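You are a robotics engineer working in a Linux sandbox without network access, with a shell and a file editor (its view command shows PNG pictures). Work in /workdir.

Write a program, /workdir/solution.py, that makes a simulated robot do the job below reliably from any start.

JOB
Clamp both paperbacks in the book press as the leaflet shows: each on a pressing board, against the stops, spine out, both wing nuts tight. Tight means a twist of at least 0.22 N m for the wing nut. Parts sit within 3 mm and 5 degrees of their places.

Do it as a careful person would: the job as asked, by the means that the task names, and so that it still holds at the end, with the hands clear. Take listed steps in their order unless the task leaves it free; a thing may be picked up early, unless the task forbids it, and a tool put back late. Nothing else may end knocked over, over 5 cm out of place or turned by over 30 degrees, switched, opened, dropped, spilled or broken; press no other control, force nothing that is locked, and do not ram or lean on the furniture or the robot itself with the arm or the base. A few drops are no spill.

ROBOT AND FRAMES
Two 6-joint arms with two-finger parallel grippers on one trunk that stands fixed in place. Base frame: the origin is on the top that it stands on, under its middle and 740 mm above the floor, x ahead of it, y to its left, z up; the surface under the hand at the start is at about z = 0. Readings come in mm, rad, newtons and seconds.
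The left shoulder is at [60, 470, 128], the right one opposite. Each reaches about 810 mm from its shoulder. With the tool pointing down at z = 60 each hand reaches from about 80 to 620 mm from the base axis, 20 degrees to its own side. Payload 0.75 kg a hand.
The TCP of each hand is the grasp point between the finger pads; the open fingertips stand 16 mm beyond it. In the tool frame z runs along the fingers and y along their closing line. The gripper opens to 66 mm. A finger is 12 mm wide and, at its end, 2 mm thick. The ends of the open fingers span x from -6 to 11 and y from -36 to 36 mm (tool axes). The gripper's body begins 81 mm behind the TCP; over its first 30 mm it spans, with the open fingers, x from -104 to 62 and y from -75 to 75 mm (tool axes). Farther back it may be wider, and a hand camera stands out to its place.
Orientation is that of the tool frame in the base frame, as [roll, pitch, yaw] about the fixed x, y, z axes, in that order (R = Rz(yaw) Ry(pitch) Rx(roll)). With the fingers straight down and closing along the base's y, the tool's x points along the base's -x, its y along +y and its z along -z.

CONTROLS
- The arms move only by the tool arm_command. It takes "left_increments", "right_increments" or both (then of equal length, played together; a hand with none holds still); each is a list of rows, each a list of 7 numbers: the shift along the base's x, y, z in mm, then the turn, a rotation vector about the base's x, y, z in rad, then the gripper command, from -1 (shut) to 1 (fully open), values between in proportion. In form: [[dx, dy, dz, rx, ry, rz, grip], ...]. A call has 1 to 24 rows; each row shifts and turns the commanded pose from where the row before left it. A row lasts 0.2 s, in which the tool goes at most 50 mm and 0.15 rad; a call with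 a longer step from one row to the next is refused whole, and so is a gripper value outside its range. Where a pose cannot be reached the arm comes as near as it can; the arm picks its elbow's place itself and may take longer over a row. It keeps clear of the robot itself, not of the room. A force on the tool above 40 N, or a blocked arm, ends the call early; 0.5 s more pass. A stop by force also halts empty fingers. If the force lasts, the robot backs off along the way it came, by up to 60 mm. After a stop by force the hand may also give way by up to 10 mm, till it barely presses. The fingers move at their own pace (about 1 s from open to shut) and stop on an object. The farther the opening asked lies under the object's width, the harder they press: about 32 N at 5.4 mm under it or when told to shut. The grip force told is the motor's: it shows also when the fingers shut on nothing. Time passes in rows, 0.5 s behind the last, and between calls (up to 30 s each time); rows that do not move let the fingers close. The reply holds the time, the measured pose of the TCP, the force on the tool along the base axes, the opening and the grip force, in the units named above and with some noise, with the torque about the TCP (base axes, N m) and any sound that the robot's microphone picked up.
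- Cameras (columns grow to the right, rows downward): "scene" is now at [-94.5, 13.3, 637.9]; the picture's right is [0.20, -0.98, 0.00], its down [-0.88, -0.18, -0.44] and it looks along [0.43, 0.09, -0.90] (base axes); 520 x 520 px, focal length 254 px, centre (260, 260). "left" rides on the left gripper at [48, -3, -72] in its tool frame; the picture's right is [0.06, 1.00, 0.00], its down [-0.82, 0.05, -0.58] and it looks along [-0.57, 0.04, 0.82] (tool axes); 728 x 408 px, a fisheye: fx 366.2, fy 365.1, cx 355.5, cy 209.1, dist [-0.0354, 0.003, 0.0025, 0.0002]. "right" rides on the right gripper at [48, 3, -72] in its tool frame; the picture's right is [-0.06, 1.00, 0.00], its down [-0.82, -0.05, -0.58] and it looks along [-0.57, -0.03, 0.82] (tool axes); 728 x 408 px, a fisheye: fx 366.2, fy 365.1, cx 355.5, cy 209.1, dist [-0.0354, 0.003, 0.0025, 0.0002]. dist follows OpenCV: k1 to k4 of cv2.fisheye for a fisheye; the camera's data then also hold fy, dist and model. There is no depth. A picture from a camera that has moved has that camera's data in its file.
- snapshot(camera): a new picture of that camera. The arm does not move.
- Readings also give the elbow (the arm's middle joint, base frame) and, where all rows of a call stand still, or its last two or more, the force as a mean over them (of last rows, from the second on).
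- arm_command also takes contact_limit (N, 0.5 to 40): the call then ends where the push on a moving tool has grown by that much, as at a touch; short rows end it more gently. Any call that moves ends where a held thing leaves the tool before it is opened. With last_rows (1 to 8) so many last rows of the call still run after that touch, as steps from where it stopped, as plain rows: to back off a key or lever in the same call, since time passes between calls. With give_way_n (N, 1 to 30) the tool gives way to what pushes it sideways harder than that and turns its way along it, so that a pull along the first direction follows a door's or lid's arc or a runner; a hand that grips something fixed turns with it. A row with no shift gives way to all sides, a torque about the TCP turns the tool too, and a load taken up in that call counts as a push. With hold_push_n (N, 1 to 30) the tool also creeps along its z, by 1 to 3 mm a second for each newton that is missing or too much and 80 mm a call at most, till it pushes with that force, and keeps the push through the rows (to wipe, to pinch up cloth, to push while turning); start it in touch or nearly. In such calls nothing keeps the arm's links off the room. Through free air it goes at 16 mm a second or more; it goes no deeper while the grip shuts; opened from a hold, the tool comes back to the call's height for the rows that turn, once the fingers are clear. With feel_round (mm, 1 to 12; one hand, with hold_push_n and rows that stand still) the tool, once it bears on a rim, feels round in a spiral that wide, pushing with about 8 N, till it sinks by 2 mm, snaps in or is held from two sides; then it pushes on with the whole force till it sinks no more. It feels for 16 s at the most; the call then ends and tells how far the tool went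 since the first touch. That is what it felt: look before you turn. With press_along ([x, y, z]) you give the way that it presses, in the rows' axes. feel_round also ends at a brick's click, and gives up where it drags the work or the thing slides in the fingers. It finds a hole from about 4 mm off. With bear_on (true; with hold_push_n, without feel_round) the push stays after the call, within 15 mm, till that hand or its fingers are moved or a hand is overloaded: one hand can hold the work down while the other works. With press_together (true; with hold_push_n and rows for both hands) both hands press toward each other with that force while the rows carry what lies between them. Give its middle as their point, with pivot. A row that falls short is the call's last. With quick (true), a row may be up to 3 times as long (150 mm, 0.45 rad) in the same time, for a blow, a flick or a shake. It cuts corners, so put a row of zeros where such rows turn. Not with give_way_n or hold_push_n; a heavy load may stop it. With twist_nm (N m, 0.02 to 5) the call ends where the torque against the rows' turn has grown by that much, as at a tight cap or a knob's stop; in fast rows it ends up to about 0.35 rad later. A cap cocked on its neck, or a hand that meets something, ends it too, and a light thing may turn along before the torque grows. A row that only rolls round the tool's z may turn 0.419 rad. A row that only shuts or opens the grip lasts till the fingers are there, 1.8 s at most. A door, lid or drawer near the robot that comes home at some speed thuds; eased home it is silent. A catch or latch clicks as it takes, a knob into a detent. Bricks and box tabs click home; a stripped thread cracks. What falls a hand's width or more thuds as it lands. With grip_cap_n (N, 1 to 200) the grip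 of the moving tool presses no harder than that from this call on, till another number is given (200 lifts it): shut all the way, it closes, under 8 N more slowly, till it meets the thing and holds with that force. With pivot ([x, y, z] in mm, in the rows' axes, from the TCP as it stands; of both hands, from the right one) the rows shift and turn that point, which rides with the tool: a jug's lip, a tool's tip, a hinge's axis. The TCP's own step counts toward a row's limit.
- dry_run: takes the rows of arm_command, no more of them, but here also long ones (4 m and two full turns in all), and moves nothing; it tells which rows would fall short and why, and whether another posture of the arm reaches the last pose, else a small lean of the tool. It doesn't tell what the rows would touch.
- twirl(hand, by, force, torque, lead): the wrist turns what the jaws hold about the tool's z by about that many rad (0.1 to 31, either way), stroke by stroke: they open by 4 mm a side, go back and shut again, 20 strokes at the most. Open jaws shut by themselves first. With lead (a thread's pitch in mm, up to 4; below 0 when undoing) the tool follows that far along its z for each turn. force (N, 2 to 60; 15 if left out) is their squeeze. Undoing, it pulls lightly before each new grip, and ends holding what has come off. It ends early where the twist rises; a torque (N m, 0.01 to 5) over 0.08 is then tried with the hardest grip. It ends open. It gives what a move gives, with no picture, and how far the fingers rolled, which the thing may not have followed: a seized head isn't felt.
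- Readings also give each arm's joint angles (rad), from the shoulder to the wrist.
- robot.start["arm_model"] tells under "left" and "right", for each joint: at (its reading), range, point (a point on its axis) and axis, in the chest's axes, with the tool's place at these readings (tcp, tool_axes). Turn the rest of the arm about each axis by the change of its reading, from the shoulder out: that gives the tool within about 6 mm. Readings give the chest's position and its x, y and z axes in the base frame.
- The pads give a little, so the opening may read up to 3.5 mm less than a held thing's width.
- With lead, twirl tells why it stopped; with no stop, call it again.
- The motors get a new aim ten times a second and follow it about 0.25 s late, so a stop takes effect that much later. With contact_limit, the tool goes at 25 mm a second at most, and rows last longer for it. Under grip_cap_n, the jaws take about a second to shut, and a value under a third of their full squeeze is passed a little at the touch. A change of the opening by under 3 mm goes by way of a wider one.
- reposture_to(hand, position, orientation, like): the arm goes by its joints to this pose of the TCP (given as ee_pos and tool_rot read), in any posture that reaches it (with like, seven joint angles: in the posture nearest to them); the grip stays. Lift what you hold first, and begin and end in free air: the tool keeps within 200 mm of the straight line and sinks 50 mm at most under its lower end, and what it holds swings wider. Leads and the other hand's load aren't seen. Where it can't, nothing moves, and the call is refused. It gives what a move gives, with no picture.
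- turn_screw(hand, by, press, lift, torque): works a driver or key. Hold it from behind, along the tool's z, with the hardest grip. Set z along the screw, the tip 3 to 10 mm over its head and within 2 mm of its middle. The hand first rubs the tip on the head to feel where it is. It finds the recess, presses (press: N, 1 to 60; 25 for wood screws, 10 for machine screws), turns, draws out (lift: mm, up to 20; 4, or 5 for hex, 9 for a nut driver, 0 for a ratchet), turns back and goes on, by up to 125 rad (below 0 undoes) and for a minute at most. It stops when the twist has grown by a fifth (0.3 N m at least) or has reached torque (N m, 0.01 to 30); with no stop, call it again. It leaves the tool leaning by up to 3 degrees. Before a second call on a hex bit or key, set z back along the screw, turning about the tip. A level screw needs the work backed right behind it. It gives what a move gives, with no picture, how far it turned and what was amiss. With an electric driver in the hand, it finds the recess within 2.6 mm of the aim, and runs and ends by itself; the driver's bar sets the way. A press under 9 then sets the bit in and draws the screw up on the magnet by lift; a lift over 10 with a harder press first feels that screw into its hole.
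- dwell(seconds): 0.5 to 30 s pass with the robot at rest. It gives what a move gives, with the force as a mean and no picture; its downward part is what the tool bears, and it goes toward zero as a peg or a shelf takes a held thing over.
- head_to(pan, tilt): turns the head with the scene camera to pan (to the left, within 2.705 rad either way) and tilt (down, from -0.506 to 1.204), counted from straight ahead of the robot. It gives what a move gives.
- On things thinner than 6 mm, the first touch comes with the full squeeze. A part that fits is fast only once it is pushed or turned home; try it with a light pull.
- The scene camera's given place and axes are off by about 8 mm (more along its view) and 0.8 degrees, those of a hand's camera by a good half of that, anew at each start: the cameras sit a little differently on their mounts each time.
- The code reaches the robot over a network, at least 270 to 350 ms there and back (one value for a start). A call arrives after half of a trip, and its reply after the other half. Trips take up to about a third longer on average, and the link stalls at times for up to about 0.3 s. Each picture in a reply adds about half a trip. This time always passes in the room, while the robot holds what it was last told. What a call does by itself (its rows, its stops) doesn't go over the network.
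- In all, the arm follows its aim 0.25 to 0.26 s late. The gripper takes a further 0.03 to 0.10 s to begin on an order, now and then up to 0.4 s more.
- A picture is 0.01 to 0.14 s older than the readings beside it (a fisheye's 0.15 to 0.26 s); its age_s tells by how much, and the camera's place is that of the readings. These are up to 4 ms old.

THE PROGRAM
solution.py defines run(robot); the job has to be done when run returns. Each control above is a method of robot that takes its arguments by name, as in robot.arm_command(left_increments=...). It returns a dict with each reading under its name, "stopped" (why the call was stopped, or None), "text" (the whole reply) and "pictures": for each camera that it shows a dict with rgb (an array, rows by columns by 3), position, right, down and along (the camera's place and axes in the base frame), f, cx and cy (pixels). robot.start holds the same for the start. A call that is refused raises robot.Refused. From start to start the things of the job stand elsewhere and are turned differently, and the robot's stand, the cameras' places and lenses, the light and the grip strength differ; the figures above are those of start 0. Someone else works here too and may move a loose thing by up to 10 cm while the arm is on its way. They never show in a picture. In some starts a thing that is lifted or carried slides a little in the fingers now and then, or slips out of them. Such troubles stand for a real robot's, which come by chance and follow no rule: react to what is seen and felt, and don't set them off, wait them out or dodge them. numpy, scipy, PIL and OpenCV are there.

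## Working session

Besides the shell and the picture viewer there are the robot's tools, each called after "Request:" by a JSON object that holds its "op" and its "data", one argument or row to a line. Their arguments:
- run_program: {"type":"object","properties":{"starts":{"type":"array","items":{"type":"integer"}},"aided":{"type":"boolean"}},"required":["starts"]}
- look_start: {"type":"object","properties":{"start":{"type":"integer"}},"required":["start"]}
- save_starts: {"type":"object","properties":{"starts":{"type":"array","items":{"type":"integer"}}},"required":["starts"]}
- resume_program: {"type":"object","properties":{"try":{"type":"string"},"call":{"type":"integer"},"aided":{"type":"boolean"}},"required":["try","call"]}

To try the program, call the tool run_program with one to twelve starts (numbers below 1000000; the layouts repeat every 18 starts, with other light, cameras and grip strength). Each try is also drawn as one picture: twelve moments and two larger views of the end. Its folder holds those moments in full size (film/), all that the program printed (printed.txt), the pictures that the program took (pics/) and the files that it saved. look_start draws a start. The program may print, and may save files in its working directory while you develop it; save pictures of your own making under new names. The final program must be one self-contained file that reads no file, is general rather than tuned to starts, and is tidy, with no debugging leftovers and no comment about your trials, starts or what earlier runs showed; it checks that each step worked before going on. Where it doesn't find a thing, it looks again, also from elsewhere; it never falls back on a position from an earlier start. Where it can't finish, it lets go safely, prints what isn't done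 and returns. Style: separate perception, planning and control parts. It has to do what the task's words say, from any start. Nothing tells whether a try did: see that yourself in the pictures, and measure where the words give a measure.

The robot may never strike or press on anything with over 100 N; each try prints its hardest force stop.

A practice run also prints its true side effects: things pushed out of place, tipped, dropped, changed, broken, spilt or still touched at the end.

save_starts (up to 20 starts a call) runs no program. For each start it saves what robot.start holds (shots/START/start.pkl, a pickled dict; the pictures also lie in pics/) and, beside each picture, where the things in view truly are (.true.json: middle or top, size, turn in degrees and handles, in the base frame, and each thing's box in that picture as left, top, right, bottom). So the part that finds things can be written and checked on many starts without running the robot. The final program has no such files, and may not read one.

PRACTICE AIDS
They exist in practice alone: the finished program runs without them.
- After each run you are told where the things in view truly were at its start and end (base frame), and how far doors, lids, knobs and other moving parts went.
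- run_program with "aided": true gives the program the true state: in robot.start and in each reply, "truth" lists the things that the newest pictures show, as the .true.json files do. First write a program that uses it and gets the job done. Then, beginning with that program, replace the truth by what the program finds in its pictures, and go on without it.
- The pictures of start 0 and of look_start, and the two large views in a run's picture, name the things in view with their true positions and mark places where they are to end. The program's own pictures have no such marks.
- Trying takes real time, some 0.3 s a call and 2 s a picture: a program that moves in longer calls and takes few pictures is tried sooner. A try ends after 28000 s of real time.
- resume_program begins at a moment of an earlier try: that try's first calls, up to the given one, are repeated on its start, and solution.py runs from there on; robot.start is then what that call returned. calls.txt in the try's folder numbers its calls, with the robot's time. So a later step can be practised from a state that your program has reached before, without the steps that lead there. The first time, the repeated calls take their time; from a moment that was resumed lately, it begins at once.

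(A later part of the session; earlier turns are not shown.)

```bash
cd /workdir && wc -l src/*.py solution.py && cat mk.sh && ls runs | tail -15
```

```text
   126 src/a_geom.py
    51 src/b2_things.py
   234 src/b_parts.py
   330 src/c_vision.py
    72 src/d_kin.py
   131 src/e2_eyes.py
   141 src/e_world.py
   106 src/f_drive.py
   128 src/g_route.py
    79 src/h_hand.py
   235 src/i_plan.py
   248 src/j_skills.py
   409 src/k_job.py
  2422 solution.py
  4712 total
#!/bin/bash
cd /workdir; cat src/a_geom.py src/b_parts.py src/b2_things.py src/c_vision.py src/e_world.py src/e2_eyes.py src/d_kin.py src/g_route.py src/i_plan.py src/f_drive.py src/h_hand.py src/j_skills.py src/k_job.py dev/dbg.py "$@" > solution.py; python -m py_compile solution.py
028_start71
029_start71
030_start71
031_start72
031_start73
031_start76
031_start77
031_start78
031_start80
031_start81
031_start85
031_start86
031_start87
031_start88
031_start89
```

```bash
cd /workdir && cat src/j_skills.py
```

```text
# ============================================================================
# Control: finding, taking and setting down things
# ============================================================================

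class Handler:
    """Knows the things on the table and gets any of them into a hand that can put it in its place."""

    def __init__(self, robot):
        self.link = Link(robot)
        self.world = World({hand: Drive(self.link, hand) for hand in HANDS})
        self.eyes, self.router = Eyes(self.link, self.world), Router(self.world)
        self.planner = Planner(self.world, self.router)
        self.hands = {hand: Hand(hand, self.world, self.router) for hand in HANDS}
        self.press, self.leaflet = Thing("press", press_shape(), [shift(0, 0, 0)]), Thing("leaflet", leaflet_shape())
        self.boards, self.nuts = [make_board(), make_board()], [make_nut(), make_nut()]
        self.books, self.platen = [make_book("green"), make_book("pink")], make_platen()
        self.kinds = [[self.press], self.boards, self.books[:1], self.books[1:], [self.platen], self.nuts]
        self.rack, self.clutter, self.grasps = Thing("parts holder", rack_shape()), Thing("clutter", Shape()), {}

    @property
    def stack(self):
        """The press and what lies in it."""
        return [self.press] + [thing for thing, carrier in self.world.carrier.items() if carrier is self.press]

    @property
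    def stack_top(self):
        return BED + sum(PLATEN_THICK if thing is self.platen else np.ptp(thing.shape.bounds[:, 2])
                         for thing in self.stack[1:] if thing not in self.nuts)

    def kind_of(self, thing):
        return next(kind for kind in self.kinds if thing in kind)

    def middle_of(self, thing):
        return carry(self.world.pose(thing), thing.shape.bounds.mean(0))

    def use(self, name):
        """Gives a hand the room to work in."""
        self.hands[HANDS[name == "left"]].park()
        return self.hands[name]

    def park(self):
        for hand in self.hands.values():
            hand.park()

    def scan(self, pan=0.0, tilt=1.0):
        """Brings all loose things up to date from a scene picture, with the hands out of the way."""
        world = self.world
        self.park()
        self.link.call("head_to", pan=pan, tilt=tilt)
        picture = self.eyes.picture("scene")
        for kind in self.kinds:
            for thing in kind:
                loose = thing in world.values and thing not in world.carrier
                if loose and not self.eyes.see(picture, thing) and thing not in (self.press, *self.nuts):
                    world.forget(thing)
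            self.eyes.find(picture, kind)
        if self.rack not in world.values and all(book in world.values for book in self.books):
            rack = rack_under(*map(world.pose, self.books))
            if rack is not None:
                world.place(self.rack, rack, (12, 12, 0.5), (0.2, 0.2, 3))
                self.eyes.see(picture, self.rack, roving=False)
        leaflet = find_leaflet(picture, world.camera("scene", picture))
        if leaflet is not None:
            world.place(self.leaflet, leaflet, 10, 3)
        if not pan:
            self.clutter.shape = clutter_shape(self.eyes.bare_table(picture, 1), world.values.get(self.leaflet))
            world.place(self.clutter, np.eye(4), 10, 3)
        return picture

    def search(self, thing):
        """Looks round with the head, then with the hands, till the thing is known."""
        known, kind, views = self.world.values, self.kind_of(thing), []
        for pan, tilt in ((0.0, 1.0), (0.5, 1.0), (-0.5, 1.0), (0.0, 1.2)):
            if thing not in known:
                self.eyes.find(self.scan(pan, tilt), kind, [self.stack_top])
            if self.eyes.vague(thing):
                views.append(self.look_closer(thing, views))
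        places = [np.array([x, y, 0]) for x, y in itertools.product((400, 200, 560), (-280, -80, 120, 340))]
        for place in [self.middle_of(self.press)] * 2 + places if self.press in known else places:
            if thing not in known:
                self.examine(kind, place, 330, [self.world.tool(nearer_hand(place))])
        require(thing in known, f"the {thing.name} isn't to be seen")

    def examine(self, kind, point, distance, unlike=()):
        """Looks for things of a kind with a hand's camera, in place of any vague idea of them."""
        name = nearer_hand(point)
        if self.view(name, point, distance, unlike):
            for thing in filter(self.eyes.vague, kind):
                self.world.forget(thing)
            picture = self.eyes.picture(name)
            self.eyes.find(picture, kind, [4.0, 22.0, BED, self.stack_top])
            if self.press in self.world.values and np.hypot(*(point - self.middle_of(self.press))[:2]) < 150:
                self.eyes.find(picture, kind, np.arange(BED, STUD_TOP + 1, 14), askew=6.0)

    def look_closer(self, thing, unlike=()):
        """Finds a loose thing anew with a hand's camera; returns the tool's pose."""
        point, self.eyes.doubtful[thing] = self.middle_of(thing), True
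        self.examine(self.kind_of(thing), point, 170 + 0.75 * np.ptp(thing.shape.bounds[:, 0]), unlike)
        return self.world.tool(nearer_hand(point))

    def view(self, name, point, distance, unlike=()):
        """Aims a hand's camera at a point, if it can."""
        tool = self.planner.viewpoint(name, point, distance, unlike)
        if tool is not None:
            hand = self.use(name)
            hand.travel(tool)
            hand.drive.open_to(Drive.OPEN)
        return tool is not None

    def inspect(self, hand, thing):
        """Makes sure of where a thing is, from elsewhere if need be; tells whether the first look did."""
        views = []
        for name in (hand.name, hand.name, *HANDS):
            if views and not self.view(name, self.middle_of(thing), 230, views):
                continue
            if self.eyes.look(name, thing, besides=[other for other in self.stack if other is not thing]):
                return not views
            views.append(self.world.tool(name))
        self.world.forget(thing)
        raise Trouble(f"the {thing.name} isn't where it was put")

    def calibrate(self):
        """Finds each arm's and camera's errors by looking at the press from several sides."""
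        world, press = self.world, self.press
        for name in HANDS:
            self.eyes.check_fingers(name)
        self.search(press)
        world.place(press, levelled(world.pose(press), 0), (30, 30, 0.4), (0.15, 0.15, 5))
        for name in HANDS:
            views, seen = [], 0
            for thing in [press, self.platen, *self.boards, press] * 2:
                while seen < 4 and thing in world.values and self.view(name, self.middle_of(thing), 290, views):
                    views.append(world.tool(name))
                    if not self.eyes.look(name, thing):
                        break
                    seen += 1
            require(seen, f"the {name} hand's camera sees nothing that it knows")

    def fetch(self, thing, targets):
        """Takes a thing so that a hand can bring it to one of the targets; returns the hand and that target."""
        for _ in range(8):
            self.search(thing)
            leg = self.planner.next_leg(thing, targets())
            if leg is None:
                places = self.free_places(thing)
                self.search(thing)
                leg = self.planner.next_leg(thing, targets(), places)
            if leg is None and not self.world.holder(thing):
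                self.world.place(thing, self.world.pose(thing), 10, 5)
                self.look_closer(thing)
            require(leg, f"no hand can bring the {thing.name} to its place")
            hand = self.use(leg.hand)
            if self.world.holder(thing) or self.take(hand, thing, leg.grasp):
                if leg.final:
                    return hand, leg.stop.poses[0]
                self.set_down(hand, leg.stop.poses[0])
        raise Trouble(f"the {thing.name} doesn't stay where it was")

    def free_places(self, thing):
        """Where a thing may stand for a while: on the bare table, and a nut also on the platen's handle."""
        places = self.planner.free_places(thing, self.eyes.bare_table(self.scan(), 7))
        if self.world.holder(thing):
            places += [stop_at(shift(8 * Z) @ place.poses[0], 2 * Planner.REGRASP) for place in places]
        if thing in self.nuts and self.platen in self.stack:
            handle = self.world.pose(self.platen)
            places += [stop_at(handle @ flat(x, 0, HANDLE_TOP, yaw), 2 * Planner.REGRASP, 24)
                       for x in (-35, 0, 35) for yaw in np.arange(0, 360, 15) * DEG]
        return places

    def reach_for(self, hand, thing, grasp):
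        """Shuts the fingers on a thing, looking on the way; gives up if it isn't where the grasp was planned."""
        world, planned = self.world, self.world.pose(thing)
        beside = [self.rack] * (thing in self.nuts and self.rack in world.values)
        for back in (110, 45, 24):
            tool = world.pose(thing) @ grasp.pose @ shift(-back * Z)
            if back > 30:
                hand.travel(tool)
            else:
                hand.settle(tool, 2.0, 2)
            hand.drive.open_to(grasp.opening)
            picture = self.eyes.picture(hand.name)
            if not self.eyes.see(picture, thing):
                world.forget(thing)
                self.eyes.find(picture, self.kind_of(thing))
                return False
            for other in beside:
                self.eyes.see(picture, other, roving=False)
            distance, angle = separation(planned, world.pose(thing))
            if distance > 35 or angle > 0.35 or not self.planner.serves(thing, stop_at(world.pose(thing)), hand.name, grasp, -2.0):
                return False
        hand.settle(world.pose(thing) @ grasp.pose, 1.2, 3)
        hand.drive.open_to(0)
        require(abs(hand.drive.gap - grasp.width + 1) < 3.5, f"the fingers missed the {thing.name}")
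        return True

    def take(self, hand, thing, grasp):
        """Grasps a thing and lifts it, unless it is in the press; tells whether it was there."""
        stowed = thing in self.stack
        try:
            if not self.reach_for(hand, thing, grasp):
                return False
        except Trouble:
            thing.shun(grasp)
            raise
        in_tool = inverse(hand.pose) @ self.world.pose(thing)
        in_tool = shift(-carry(in_tool, grasp.pose[:3, 3])[1] * Y) @ in_tool
        self.world.place(thing, in_tool, 1.5, 2.0, hand.name)
        self.grasps[hand.name] = grasp
        if not stowed:
            self.raise_clear(hand, 40)
        self.check_hold(hand)
        return True

    def raise_clear(self, hand, least):
        """Lifts the held thing by at least so much, and over the studs if it is among them."""
        thing = self.world.held(hand.name)
        pose, press = self.world.pose(thing), self.world.pose(self.press)
        among = np.hypot(*(pose - press)[:2, 3]) < 130 and clearance(thing.shape, pose, self.press.shape, press) < 10
        hand.lift(max(least, among * (STUD_TOP + 10 - lowest(thing.shape, pose))), pace=8.0)

    def has_hold(self, hand):
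        return hand.drive.gap > max(self.grasps[hand.name].width - 5, 1.0)

    def check_hold(self, hand, besides=(), *sought):
        """Makes sure that a hand still has its thing, and sees how it lies in the fingers."""
        thing = self.world.held(hand.name)
        require(self.has_hold(hand), f"the {thing.name} slipped out")
        self.eyes.look(hand.name, thing, *sought, besides=besides)

    def set_down(self, hand, pose):
        """Stands the held thing on what is below this pose."""
        hand.travel(hand.holding_at(shift(40 * Z) @ pose))
        self.check_hold(hand)
        hand.settle(hand.holding_at(shift(8 * Z) @ pose), 1.5, 3)
        hand.glide(hand.holding_at(shift(-1.5 * Z) @ pose), pace=3.0, touching=True)
        thing = self.let_go(hand)
        self.world.place(thing, shift(*(self.world.pose(thing) - pose)[:2, 3], 0) @ pose, (2, 2, 0.7), (0.7, 0.7, 3))
        hand.withdraw(40)
        if not self.eyes.look(hand.name, thing):
            self.world.forget(thing)

    def let_go(self, hand):
        thing = self.world.held(hand.name)
        self.world.place(thing, self.world.pose(thing), 3, 3)
        hand.drive.open_to(self.grasps[hand.name].opening)
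        return thing
```

```bash
cd /workdir && cat src/k_job.py
```

```text
# ============================================================================
# The job
# ============================================================================

class Job(Handler):
    """The leaflet's steps. Each can be taken up again from wherever it broke off."""

    SNUG, TIGHT = 0.24, 0.48

    def in_press(self, thing):
        return inverse(self.world.pose(self.press)) @ self.world.pose(thing)

    def on_press(self, hand, pose):
        """The tool pose that brings the held thing to a pose in the press's frame."""
        return hand.holding_at(self.world.pose(self.press) @ pose)

    def stow(self, thing, pose=None):
        """Takes a thing to lie in the press from now on."""
        self.world.place(thing, self.in_press(thing) if pose is None else pose, (1.5, 1.5, 1), 1, self.press)

    def adopt(self, thing):
        """Has a close look at a thing that was found in the press, and takes it to belong there."""
        name = nearer_hand(self.middle_of(thing))
        self.view(name, self.middle_of(thing), 230)
        self.inspect(self.hands[name], thing)
        self.stow(thing)

    # ---- Boards and platen

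    def holes(self, plate):
        return carry(self.in_press(plate), [-STUD_X * X, STUD_X * X])

    def plate_level(self, plate):
        return self.holes(plate)[:, 2].max()

    def over_studs(self, plate):
        return np.abs(np.abs(self.holes(plate)[:, :2]) - (STUD_X, 0)).max() < 7

    def on_studs(self, thing):
        known = thing in (*self.boards, self.platen) and thing in self.world.values
        return known and self.over_studs(thing) and BED - 6 < self.plate_level(thing) < STUD_TOP - 5

    def plate_goal(self, hand, level, x=0.0, y=0.0, twist=0.0):
        """The tool pose that has the held plate square to the press, the nearer way round."""
        yaw = np.pi * round(yaw_of(self.in_press(self.world.held(hand.name))) / np.pi)
        return self.on_press(hand, flat(x, y, level, yaw + twist))

    def rub(self, hand, level, pattern, force):
        """Rubs the held plate about while it presses down."""
        hand.trace([self.plate_goal(hand, level, *point) for point in pattern], push=-force * Z)
        self.check_hold(hand, self.stack)

    def thread_plate(self, hand, plate, seat):
        """Brings the held plate over the studs and gets their tips into its holes."""
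        self.eyes.look("scene", self.press)
        yaw = np.pi * round(yaw_of(inverse(self.world.pose(self.press)) @ seat) / np.pi)
        for aside in (-75, 75):
            tool = self.on_press(hand, flat(0, aside, STUD_TOP + 25, yaw))
            if self.planner.choose([(0, hand.name, [tool])], [plate], margin=10.0)[0]:
                hand.travel(tool)
                self.check_hold(hand, self.stack[1:], self.press)
        hand.travel(self.on_press(hand, flat(0, 0, STUD_TOP + (14 if plate is self.platen else 55), yaw)))
        self.check_hold(hand, self.stack)
        hand.glide(self.plate_goal(hand, STUD_TOP + 14))
        self.check_hold(hand, self.stack)
        held = self.world.values[plate]
        for guess in guesses():
            require(separation(held, self.world.values[plate])[1] < 20 * DEG, f"the {plate.name} turns in the fingers")
            if not self.over_studs(plate):
                self.raise_clear(hand, 0)
            hand.settle(self.plate_goal(hand, STUD_TOP + 2.5, *guess), 0.6)
            self.rub(hand, STUD_TOP - 1, guess + wiggle(1.4), 7.0)
            if STUD_TOP - 5 < self.plate_level(plate) < STUD_TOP - 1:
                self.rub(hand, STUD_TOP - 5, guess + wiggle(1.4), 7.0)
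            if self.on_studs(plate):
                return
        raise Trouble(f"the {plate.name} doesn't go on the studs")

    def lower_plate(self, hand, plate, height):
        """Takes the held plate down the studs, rubbing it free where it sticks."""
        stuck, reached = 0, self.plate_level(plate)
        height = max(height, BED - carry(inverse(self.world.values[plate]), FINGERTIP * Z)[2])
        while reached > height + 2 + min(stuck, 3):
            require(stuck < 8, f"the {plate.name} sticks on the studs")
            level = max(reached - 30, THREAD_END if reached > THREAD_END - 2 else 0, height)
            if not stuck and reached > level + 3.5:
                hand.glide(self.plate_goal(hand, level), pace=4.0, touching=True, push=-2 * Z)
                self.check_hold(hand, self.stack)
            else:
                self.rub(hand, max(reached - 2, height), star(min(3.0 + stuck, 5.0), 2.0 * stuck), 5.0 + stuck / 2)
            before, reached = reached, self.plate_level(plate)
            stuck = stuck + 1 if reached > before - 2.5 else 0
        hand.glide(self.plate_goal(hand, reached), touching=True)

    def lies_flat(self, plate, height):
        return plate in self.stack and np.abs(self.holes(plate)[:, 2] - height).max() < 3

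    def fit_plate(self, plate, height):
        """Threads a board or the platen on both studs and lays it at this height."""
        self.search(plate)
        if self.on_studs(plate) and not self.world.holder(plate):
            self.adopt(plate)
            if self.lies_flat(plate, height):
                return
        if self.on_studs(plate) and self.world.holder(plate):
            hand = self.hands[self.world.holder(plate)]
        else:
            hand, seat = self.fetch(plate, lambda: plate_stops(self.world.pose(self.press), height))
            if not self.on_studs(plate):
                self.thread_plate(hand, plate, seat)
        self.lower_plate(hand, plate, height)
        self.let_go(hand)
        self.stow(plate, flat(0, 0, height, np.pi * round(yaw_of(self.in_press(plate)) / np.pi)))
        hand.lift(STUD_TOP + 35 - hand.pose[2, 3] + FINGERTIP)
        self.inspect(hand, plate)
        require(self.lies_flat(plate, height), f"the {plate.name} doesn't lie flat")

    # ---- Books

    def misfit(self, book, height):
        """A book's offsets from its seat along and across the press, and its turn."""
        return to_twist(inverse(book_seat(book, height)) @ self.in_press(book))[[0, 1, 5]]

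    def lay_book(self, book, height):
        """Stands a book on its fore edge on the board and lets the spine down on the lower finger.

        If only one of its ends is easy to push later, it is laid a little towards that end.
        """
        seat = self.world.pose(self.press) @ book_seat(book, height)
        tools = {side: self.planner.pusher(book, seat @ book_face(side), 6, END_GAP)[1] for side in (-1, 1)}
        aside = sum(3.0 * side for side, tool in tools.items() if tool is not None and tool[1, 2] > -0.25)
        hand, pose = self.fetch(book, lambda: book_stops(self.world.pose(self.press), book, height))
        tilt = angle_between(pose[:3, 2], Z)
        tilted, lying = (shift(aside * X) @ book_tilted(book, height, angle) for angle in (tilt, 0))
        hand.travel(self.on_press(hand, shift(35 * Z) @ tilted @ shift(-70 * Y)))
        self.eyes.look("scene", self.press, besides=[book])
        self.check_hold(hand, self.stack)
        hand.settle(self.on_press(hand, shift(18 * Z) @ tilted @ shift(-25 * Y)), 2.0, 2)
        self.check_hold(hand, self.stack)
        hand.settle(self.on_press(hand, shift(6 * Z) @ tilted), 0.8)
        self.check_hold(hand, self.stack)
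        hand.settle(self.on_press(hand, shift(4 * Z) @ tilted), 0.6)
        hand.glide(self.on_press(hand, tilted), pace=1.5, touching=True, push=-3 * Z)
        start, spread_by, press = hand.pose, (Drive.OPEN - hand.drive.gap) / 2, self.world.pose(self.press)
        self.stow(book, lying)
        self.world.doubt(book, self.world.upright(book, (3, 4, 0), (0, 0, 3)))
        hand.drive.open_to(Drive.OPEN)
        edge = np.array([0, -BOOK_WIDTH / 2, book.shape.bounds[0, 2]])
        support = carry(press @ tilted, edge - spread_by * Z)
        arc = [*np.linspace(tilt - np.arctan2(spread_by, BOOK_WIDTH), 7 * DEG, 5), -3 / BOOK_WIDTH]
        poses = [shift(carry(press @ shift(aside * X) @ book_tilted(book, height, angle), edge) - support) @ start for angle in arc]
        hand.glide(*poses[:-1], pace=4.0)
        hand.settle(poses[-2], 1.5, 2)
        hand.glide(poses[-1], pace=4.0)
        hand.settle(poses[-1], 1.5, 1)
        hand.glide(shift(-BOOK_RETREAT * (press @ tilted)[:3, 1]) @ poses[-1], pace=6.0)
        hand.lift(45)
        self.inspect(hand, book)

    def push_book(self, book, height, side, beyond):
        """Pushes a book's spine (side 0) or an end to its seat and so far beyond; tells whether a hand could."""
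        world, gap = self.world, END_GAP if side else Drive.OPEN

        def course():
            """Where the push leaves the book in the press, and how far before that the fingers may meet it."""
            (x, y, yaw), seat = self.misfit(book, height), book_seat(book, height)
            way = max(side * x if side else -y, 0) + gap / 2 * abs(yaw)
            return shift(y * Y if side else x * X) @ seat, way

        def goal(ahead, up=0.0):
            return world.pose(self.press) @ pushed @ book_face(side) @ shift(0, ahead, up) @ tool

        (pushed, way), tool = course(), np.eye(4)
        name, tool = self.planner.pusher(book, goal(0), way, gap)
        if not name:
            return False
        hand = self.use(name)
        hand.travel(goal(-way - 22, 75))
        hand.drive.open_to(Drive.OPEN)
        if not self.inspect(hand, book):
            self.use(name).travel(goal(-way - 22, 75))
        pushed, way = course()
        hand.drive.open_to(gap)
        hand.glide(goal(-way - 14, 25), goal(-way - 12))
        hand.settle(goal(-way - 6), 1.2, 3)
        hand.glide(goal(beyond - 2), pace=2.0, touching=not side)
        hand.glide(goal(beyond), pace=1.5, touching=not side)
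        hand.glide(goal(-12), goal(-22, 75))
        self.stow(book, pushed)
        world.doubt(book, world.upright(book, (3, 2, 0), (0, 0, 2)))
        hand.drive.open_to(Drive.OPEN)
        self.inspect(hand, book)
        return True

    def seat_book(self, book, height):
        """Lays a book on its board and brings it against the stops and to the middle."""
        if book in self.stack:
            self.adopt(book)
        else:
            self.lay_book(book, height)
        at_stops, beyond = np.inf, {-1: 0.0, 1: 0.0}
        for _ in range(8):
            x, y, yaw = self.misfit(book, height)
            side = np.sign(x)
            if y < max(at_stops - 1.5, -4.0) or abs(yaw) > 1.5 * DEG:
                require(self.push_book(book, height, 0, 2.0), f"no hand reaches the spine of the {book.name}")
                at_stops = self.misfit(book, height)[1]
            elif abs(x) > 1.8 and self.push_book(book, height, side, beyond[side]):
                beyond[side] = np.clip(beyond[side] + 0.7 * side * self.misfit(book, height)[0], -3, 4)
            else:
                require(abs(x) < 3.3, f"no hand reaches the end of the {book.name}")
                return
        raise Trouble(f"the {book.name} doesn't come to its place")

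    # ---- Wing nuts

    def nut_level(self, nut):
        return self.in_press(nut)[2, 3]

    def on_a_stud(self, nut):
        astray = np.hypot(*np.abs(self.in_press(nut)[:2, 3]) - (STUD_X, 0))
        return not self.world.holder(nut) and astray < 6 and self.stack_top - 8 < self.nut_level(nut) < STUD_TOP

    def start_nut(self, nut):
        """Sets a nut on the tip of a free stud."""
        taken = [np.sign(self.in_press(other)[0, 3]) for other in self.nuts if other in self.stack]
        sides = [side for side in (-1, 1) if side not in taken]
        hand, seat = self.fetch(nut, lambda: nut_stops(self.world.pose(self.press), sides))
        seat, around = levelled(inverse(self.world.pose(self.press)) @ seat, 0), [self.press, self.platen]
        side = np.sign(seat[0, 3])

        def goal(level, x=0.0, y=0.0):
            return self.on_press(hand, shift(x, y, 0) @ on_stud(side, level, yaw_of(seat)))

        hand.travel(goal(STUD_TOP + 40))
        self.check_hold(hand, around)
        hand.settle(goal(STUD_TOP + 12), 1.0)
        self.check_hold(hand, around)
        for guess in guesses()[:, :2]:
            hand.settle(goal(STUD_TOP + 3, *guess), 0.6)
            hand.trace([goal(STUD_TOP - 3, *guess + point[:2]) for point in wiggle(1.0)], push=-5 * Z)
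            self.check_hold(hand, around)
            if self.nut_level(nut) < STUD_TOP - 2.5:
                break
        require(self.nut_level(nut) < STUD_TOP - 2.5, "the wing nut doesn't go on the stud")
        hand.glide(hand.pose, touching=True)
        self.let_go(hand)
        self.stow(nut, on_stud(side, THREAD_START, yaw_of(self.in_press(nut))))
        self.world.doubt(nut, self.world.upright(nut, (0, 0, 1.5), (2, 2, 4)))
        hand.withdraw(25)
        self.inspect(hand, nut)

    def reach_nut(self, nut):
        """Sets the fingertips between the wings of a nut on its stud; returns the hand."""
        name, lean = self.planner.turner(nut)
        require(name, "no hand can turn the wing nut")
        hand = self.use(name)

        def entry():
            tools = between_wings(self.world.pose(nut), lean) @ np.array([turn(0 * Z), turn(np.pi * Z)])
            return tools[np.abs(self.world.joints_for(name, tools)[0][:, 5] + ROLL_END - np.pi / 2).argmin()]

        def wind_up():
            hand.drive.anchor()
            hand.drive.roll(self.world.joints_for(name, entry())[0][5] - hand.drive.joints[5])

        for _ in range(3):
            above = entry() @ shift(-25 * Z)
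            if separation(hand.pose, above)[0] < 10 and angle_between(hand.pose[:3, 2], above[:3, 2]) < 0.1:
                wind_up()
            else:
                hand.travel(above)
            hand.drive.open_to(STROKE_GAP)
            if self.inspect(hand, nut):
                if separation(hand.pose, entry())[1] > 0.3:
                    wind_up()
                hand.settle(entry(), 1.5, 3)
                return hand
        raise Trouble("the wing nut is out of sight")

    def turn_nut(self, nut, limit=None):
        """Gives a nut up to half a turn; with a limit by steps, and tells whether its twist reached that."""
        hand = self.reach_nut(nut)
        drive, start = hand.drive, hand.drive.joints[5]
        end = min(start + FREE_ROLL + np.pi, ROLL_END)
        if limit is None:
            reached = bool(drive.roll(end - start, 0.25, twist_nm=self.SNUG))
        else:
            stopped = drive.roll(FREE_ROLL - 10 * DEG)
            for _ in range(60):
                if stopped or drive.twist >= limit or drive.joints[5] > end - 0.1:
                    break
                stopped = drive.roll((12 if drive.twist < 0.17 else 3) * DEG * (1 if limit == self.SNUG else 0.4))
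            astray = np.hypot(*(inverse(self.world.pose(nut)) @ hand.pose @ shift(FINGERTIP * Z))[:2, 3])
            reached = drive.twist >= limit and astray < 7
        turned = max(drive.joints[5] - start - FREE_ROLL, 0)
        self.world.values[nut] = self.world.values[nut] @ flat(0, 0, -PITCH * turned / (2 * np.pi), -turned)
        self.world.doubt(nut, self.world.upright(nut, (0.1, 0.1, 0.2), (0.5, 0.5, 10)))
        if drive.roll(-0.4):
            drive.roll(-0.2)
        hand.glide(hand.pose @ shift(-24 * Z))
        return reached

    def screw_on(self, nut, height):
        """Starts a nut and runs it down to just over the platen at this height."""
        self.search(nut)
        if nut not in self.stack:
            if self.on_a_stud(nut):
                self.adopt(nut)
            else:
                self.start_nut(nut)
        for _ in range(24):
            if not self.on_a_stud(nut):
                self.world.place(nut, self.world.pose(nut), 3, 3)
                raise Trouble("the wing nut isn't on its stud")
            level = self.nut_level(nut)
            if level < height + 2.2 or (self.turn_nut(nut) and level < height + 3.5):
                return
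        raise Trouble("the wing nut doesn't run down")

    def tighten(self, height):
        """Keeps the platen level by always turning the higher nut, and raises the twist by turns."""
        for nut in self.nuts:
            if nut not in self.stack:
                self.screw_on(nut, height)
        for limit in (self.SNUG, self.TIGHT, 0.9 * self.TIGHT):
            loose = list(self.nuts)
            for _ in range(14):
                if loose:
                    nut = max(loose, key=self.nut_level)
                    if self.turn_nut(nut, limit):
                        loose.remove(nut)
            require(not loose, "a wing nut doesn't get tight")
        require(all(self.nut_level(nut) < height + 2.5 for nut in self.nuts), "a wing nut is stuck above the platen")

    # ---- The whole

    def steps(self):
        """What is to be done, in words and as calls."""
        steps, height = [("find the press", self.calibrate)], BED
        for which, board, book in zip(("first", "second"), self.boards, self.books):
            steps.append((f"put in the {which} board", functools.partial(self.fit_plate, board, height)))
            steps.append((f"put in the {book.name}", functools.partial(self.seat_book, book, height + BOARD_THICK)))
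            height += BOARD_THICK + np.ptp(book.shape.bounds[:, 2])
        steps.append(("put on the platen", functools.partial(self.fit_plate, self.platen, height)))
        for which, nut in zip(("first", "second"), self.nuts):
            steps.append((f"screw on the {which} wing nut", functools.partial(self.screw_on, nut, height + PLATEN_THICK)))
        return steps + [("tighten the wing nuts", functools.partial(self.tighten, height + PLATEN_THICK))]

    def attempt(self, step):
        """Does a step, getting clear and beginning again after trouble; tells whether it was done."""
        for _ in range(4):
            try:
                step()
                return True
            except (Trouble, np.linalg.LinAlgError) as trouble:
                print(f"Trouble: {trouble}.")
                for hand in self.hands.values():
                    with contextlib.suppress(Trouble):
                        self.get_clear(hand)
                if not any(self.on_studs(self.world.held(hand)) for hand in HANDS):
                    with contextlib.suppress(Trouble):
                        self.scan()
        return False

    def get_clear(self, hand):
        """Backs a hand out of whatever it is at; it keeps what it has a hold of."""
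        thing = self.world.held(hand.name)
        hand.drive.send(np.zeros((4, 6)))
        if thing and self.has_hold(hand):
            if not self.on_studs(thing):
                self.raise_clear(hand, 25)
            self.check_hold(hand, self.stack)
        elif separation(hand.pose, hand.home)[0] > 40:
            if thing:
                self.world.forget(thing)
            if not hand.drive.opening:
                hand.drive.open_to(min(hand.drive.gap + 14, Drive.OPEN))
            hand.withdraw(35)
            hand.lift(40)

    def leave(self):
        """Sets down what the hands still hold and takes them out of the way."""
        for hand in self.hands.values():
            thing = self.world.held(hand.name)
            if thing and not self.on_studs(thing):
                with contextlib.suppress(Trouble):
                    leg = self.planner.next_leg(thing, self.free_places(thing))
                    require(leg, f"there is no place for the {thing.name}")
                    self.set_down(hand, leg.stop.poses[0])
            if self.world.held(hand.name):
                with contextlib.suppress(Trouble):
                    hand.lift(-lowest(thing.shape, self.world.pose(thing)), pace=4.0, contact_limit=18.0)
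                self.let_go(hand)
                with contextlib.suppress(Trouble):
                    self.get_clear(hand)
        self.attempt(self.park)


def run(robot):
    job = Job(robot)
    steps = job.steps()
    try:
        while steps and job.attempt(steps[0][1]):
            steps.pop(0)
    except Exception as error:
        print(f"Broken off by {error!r}.")
    job.leave()
    print("Not done: " + ", ".join(words for words, _ in steps) + "." if steps else "Both paperbacks are clamped.")
```

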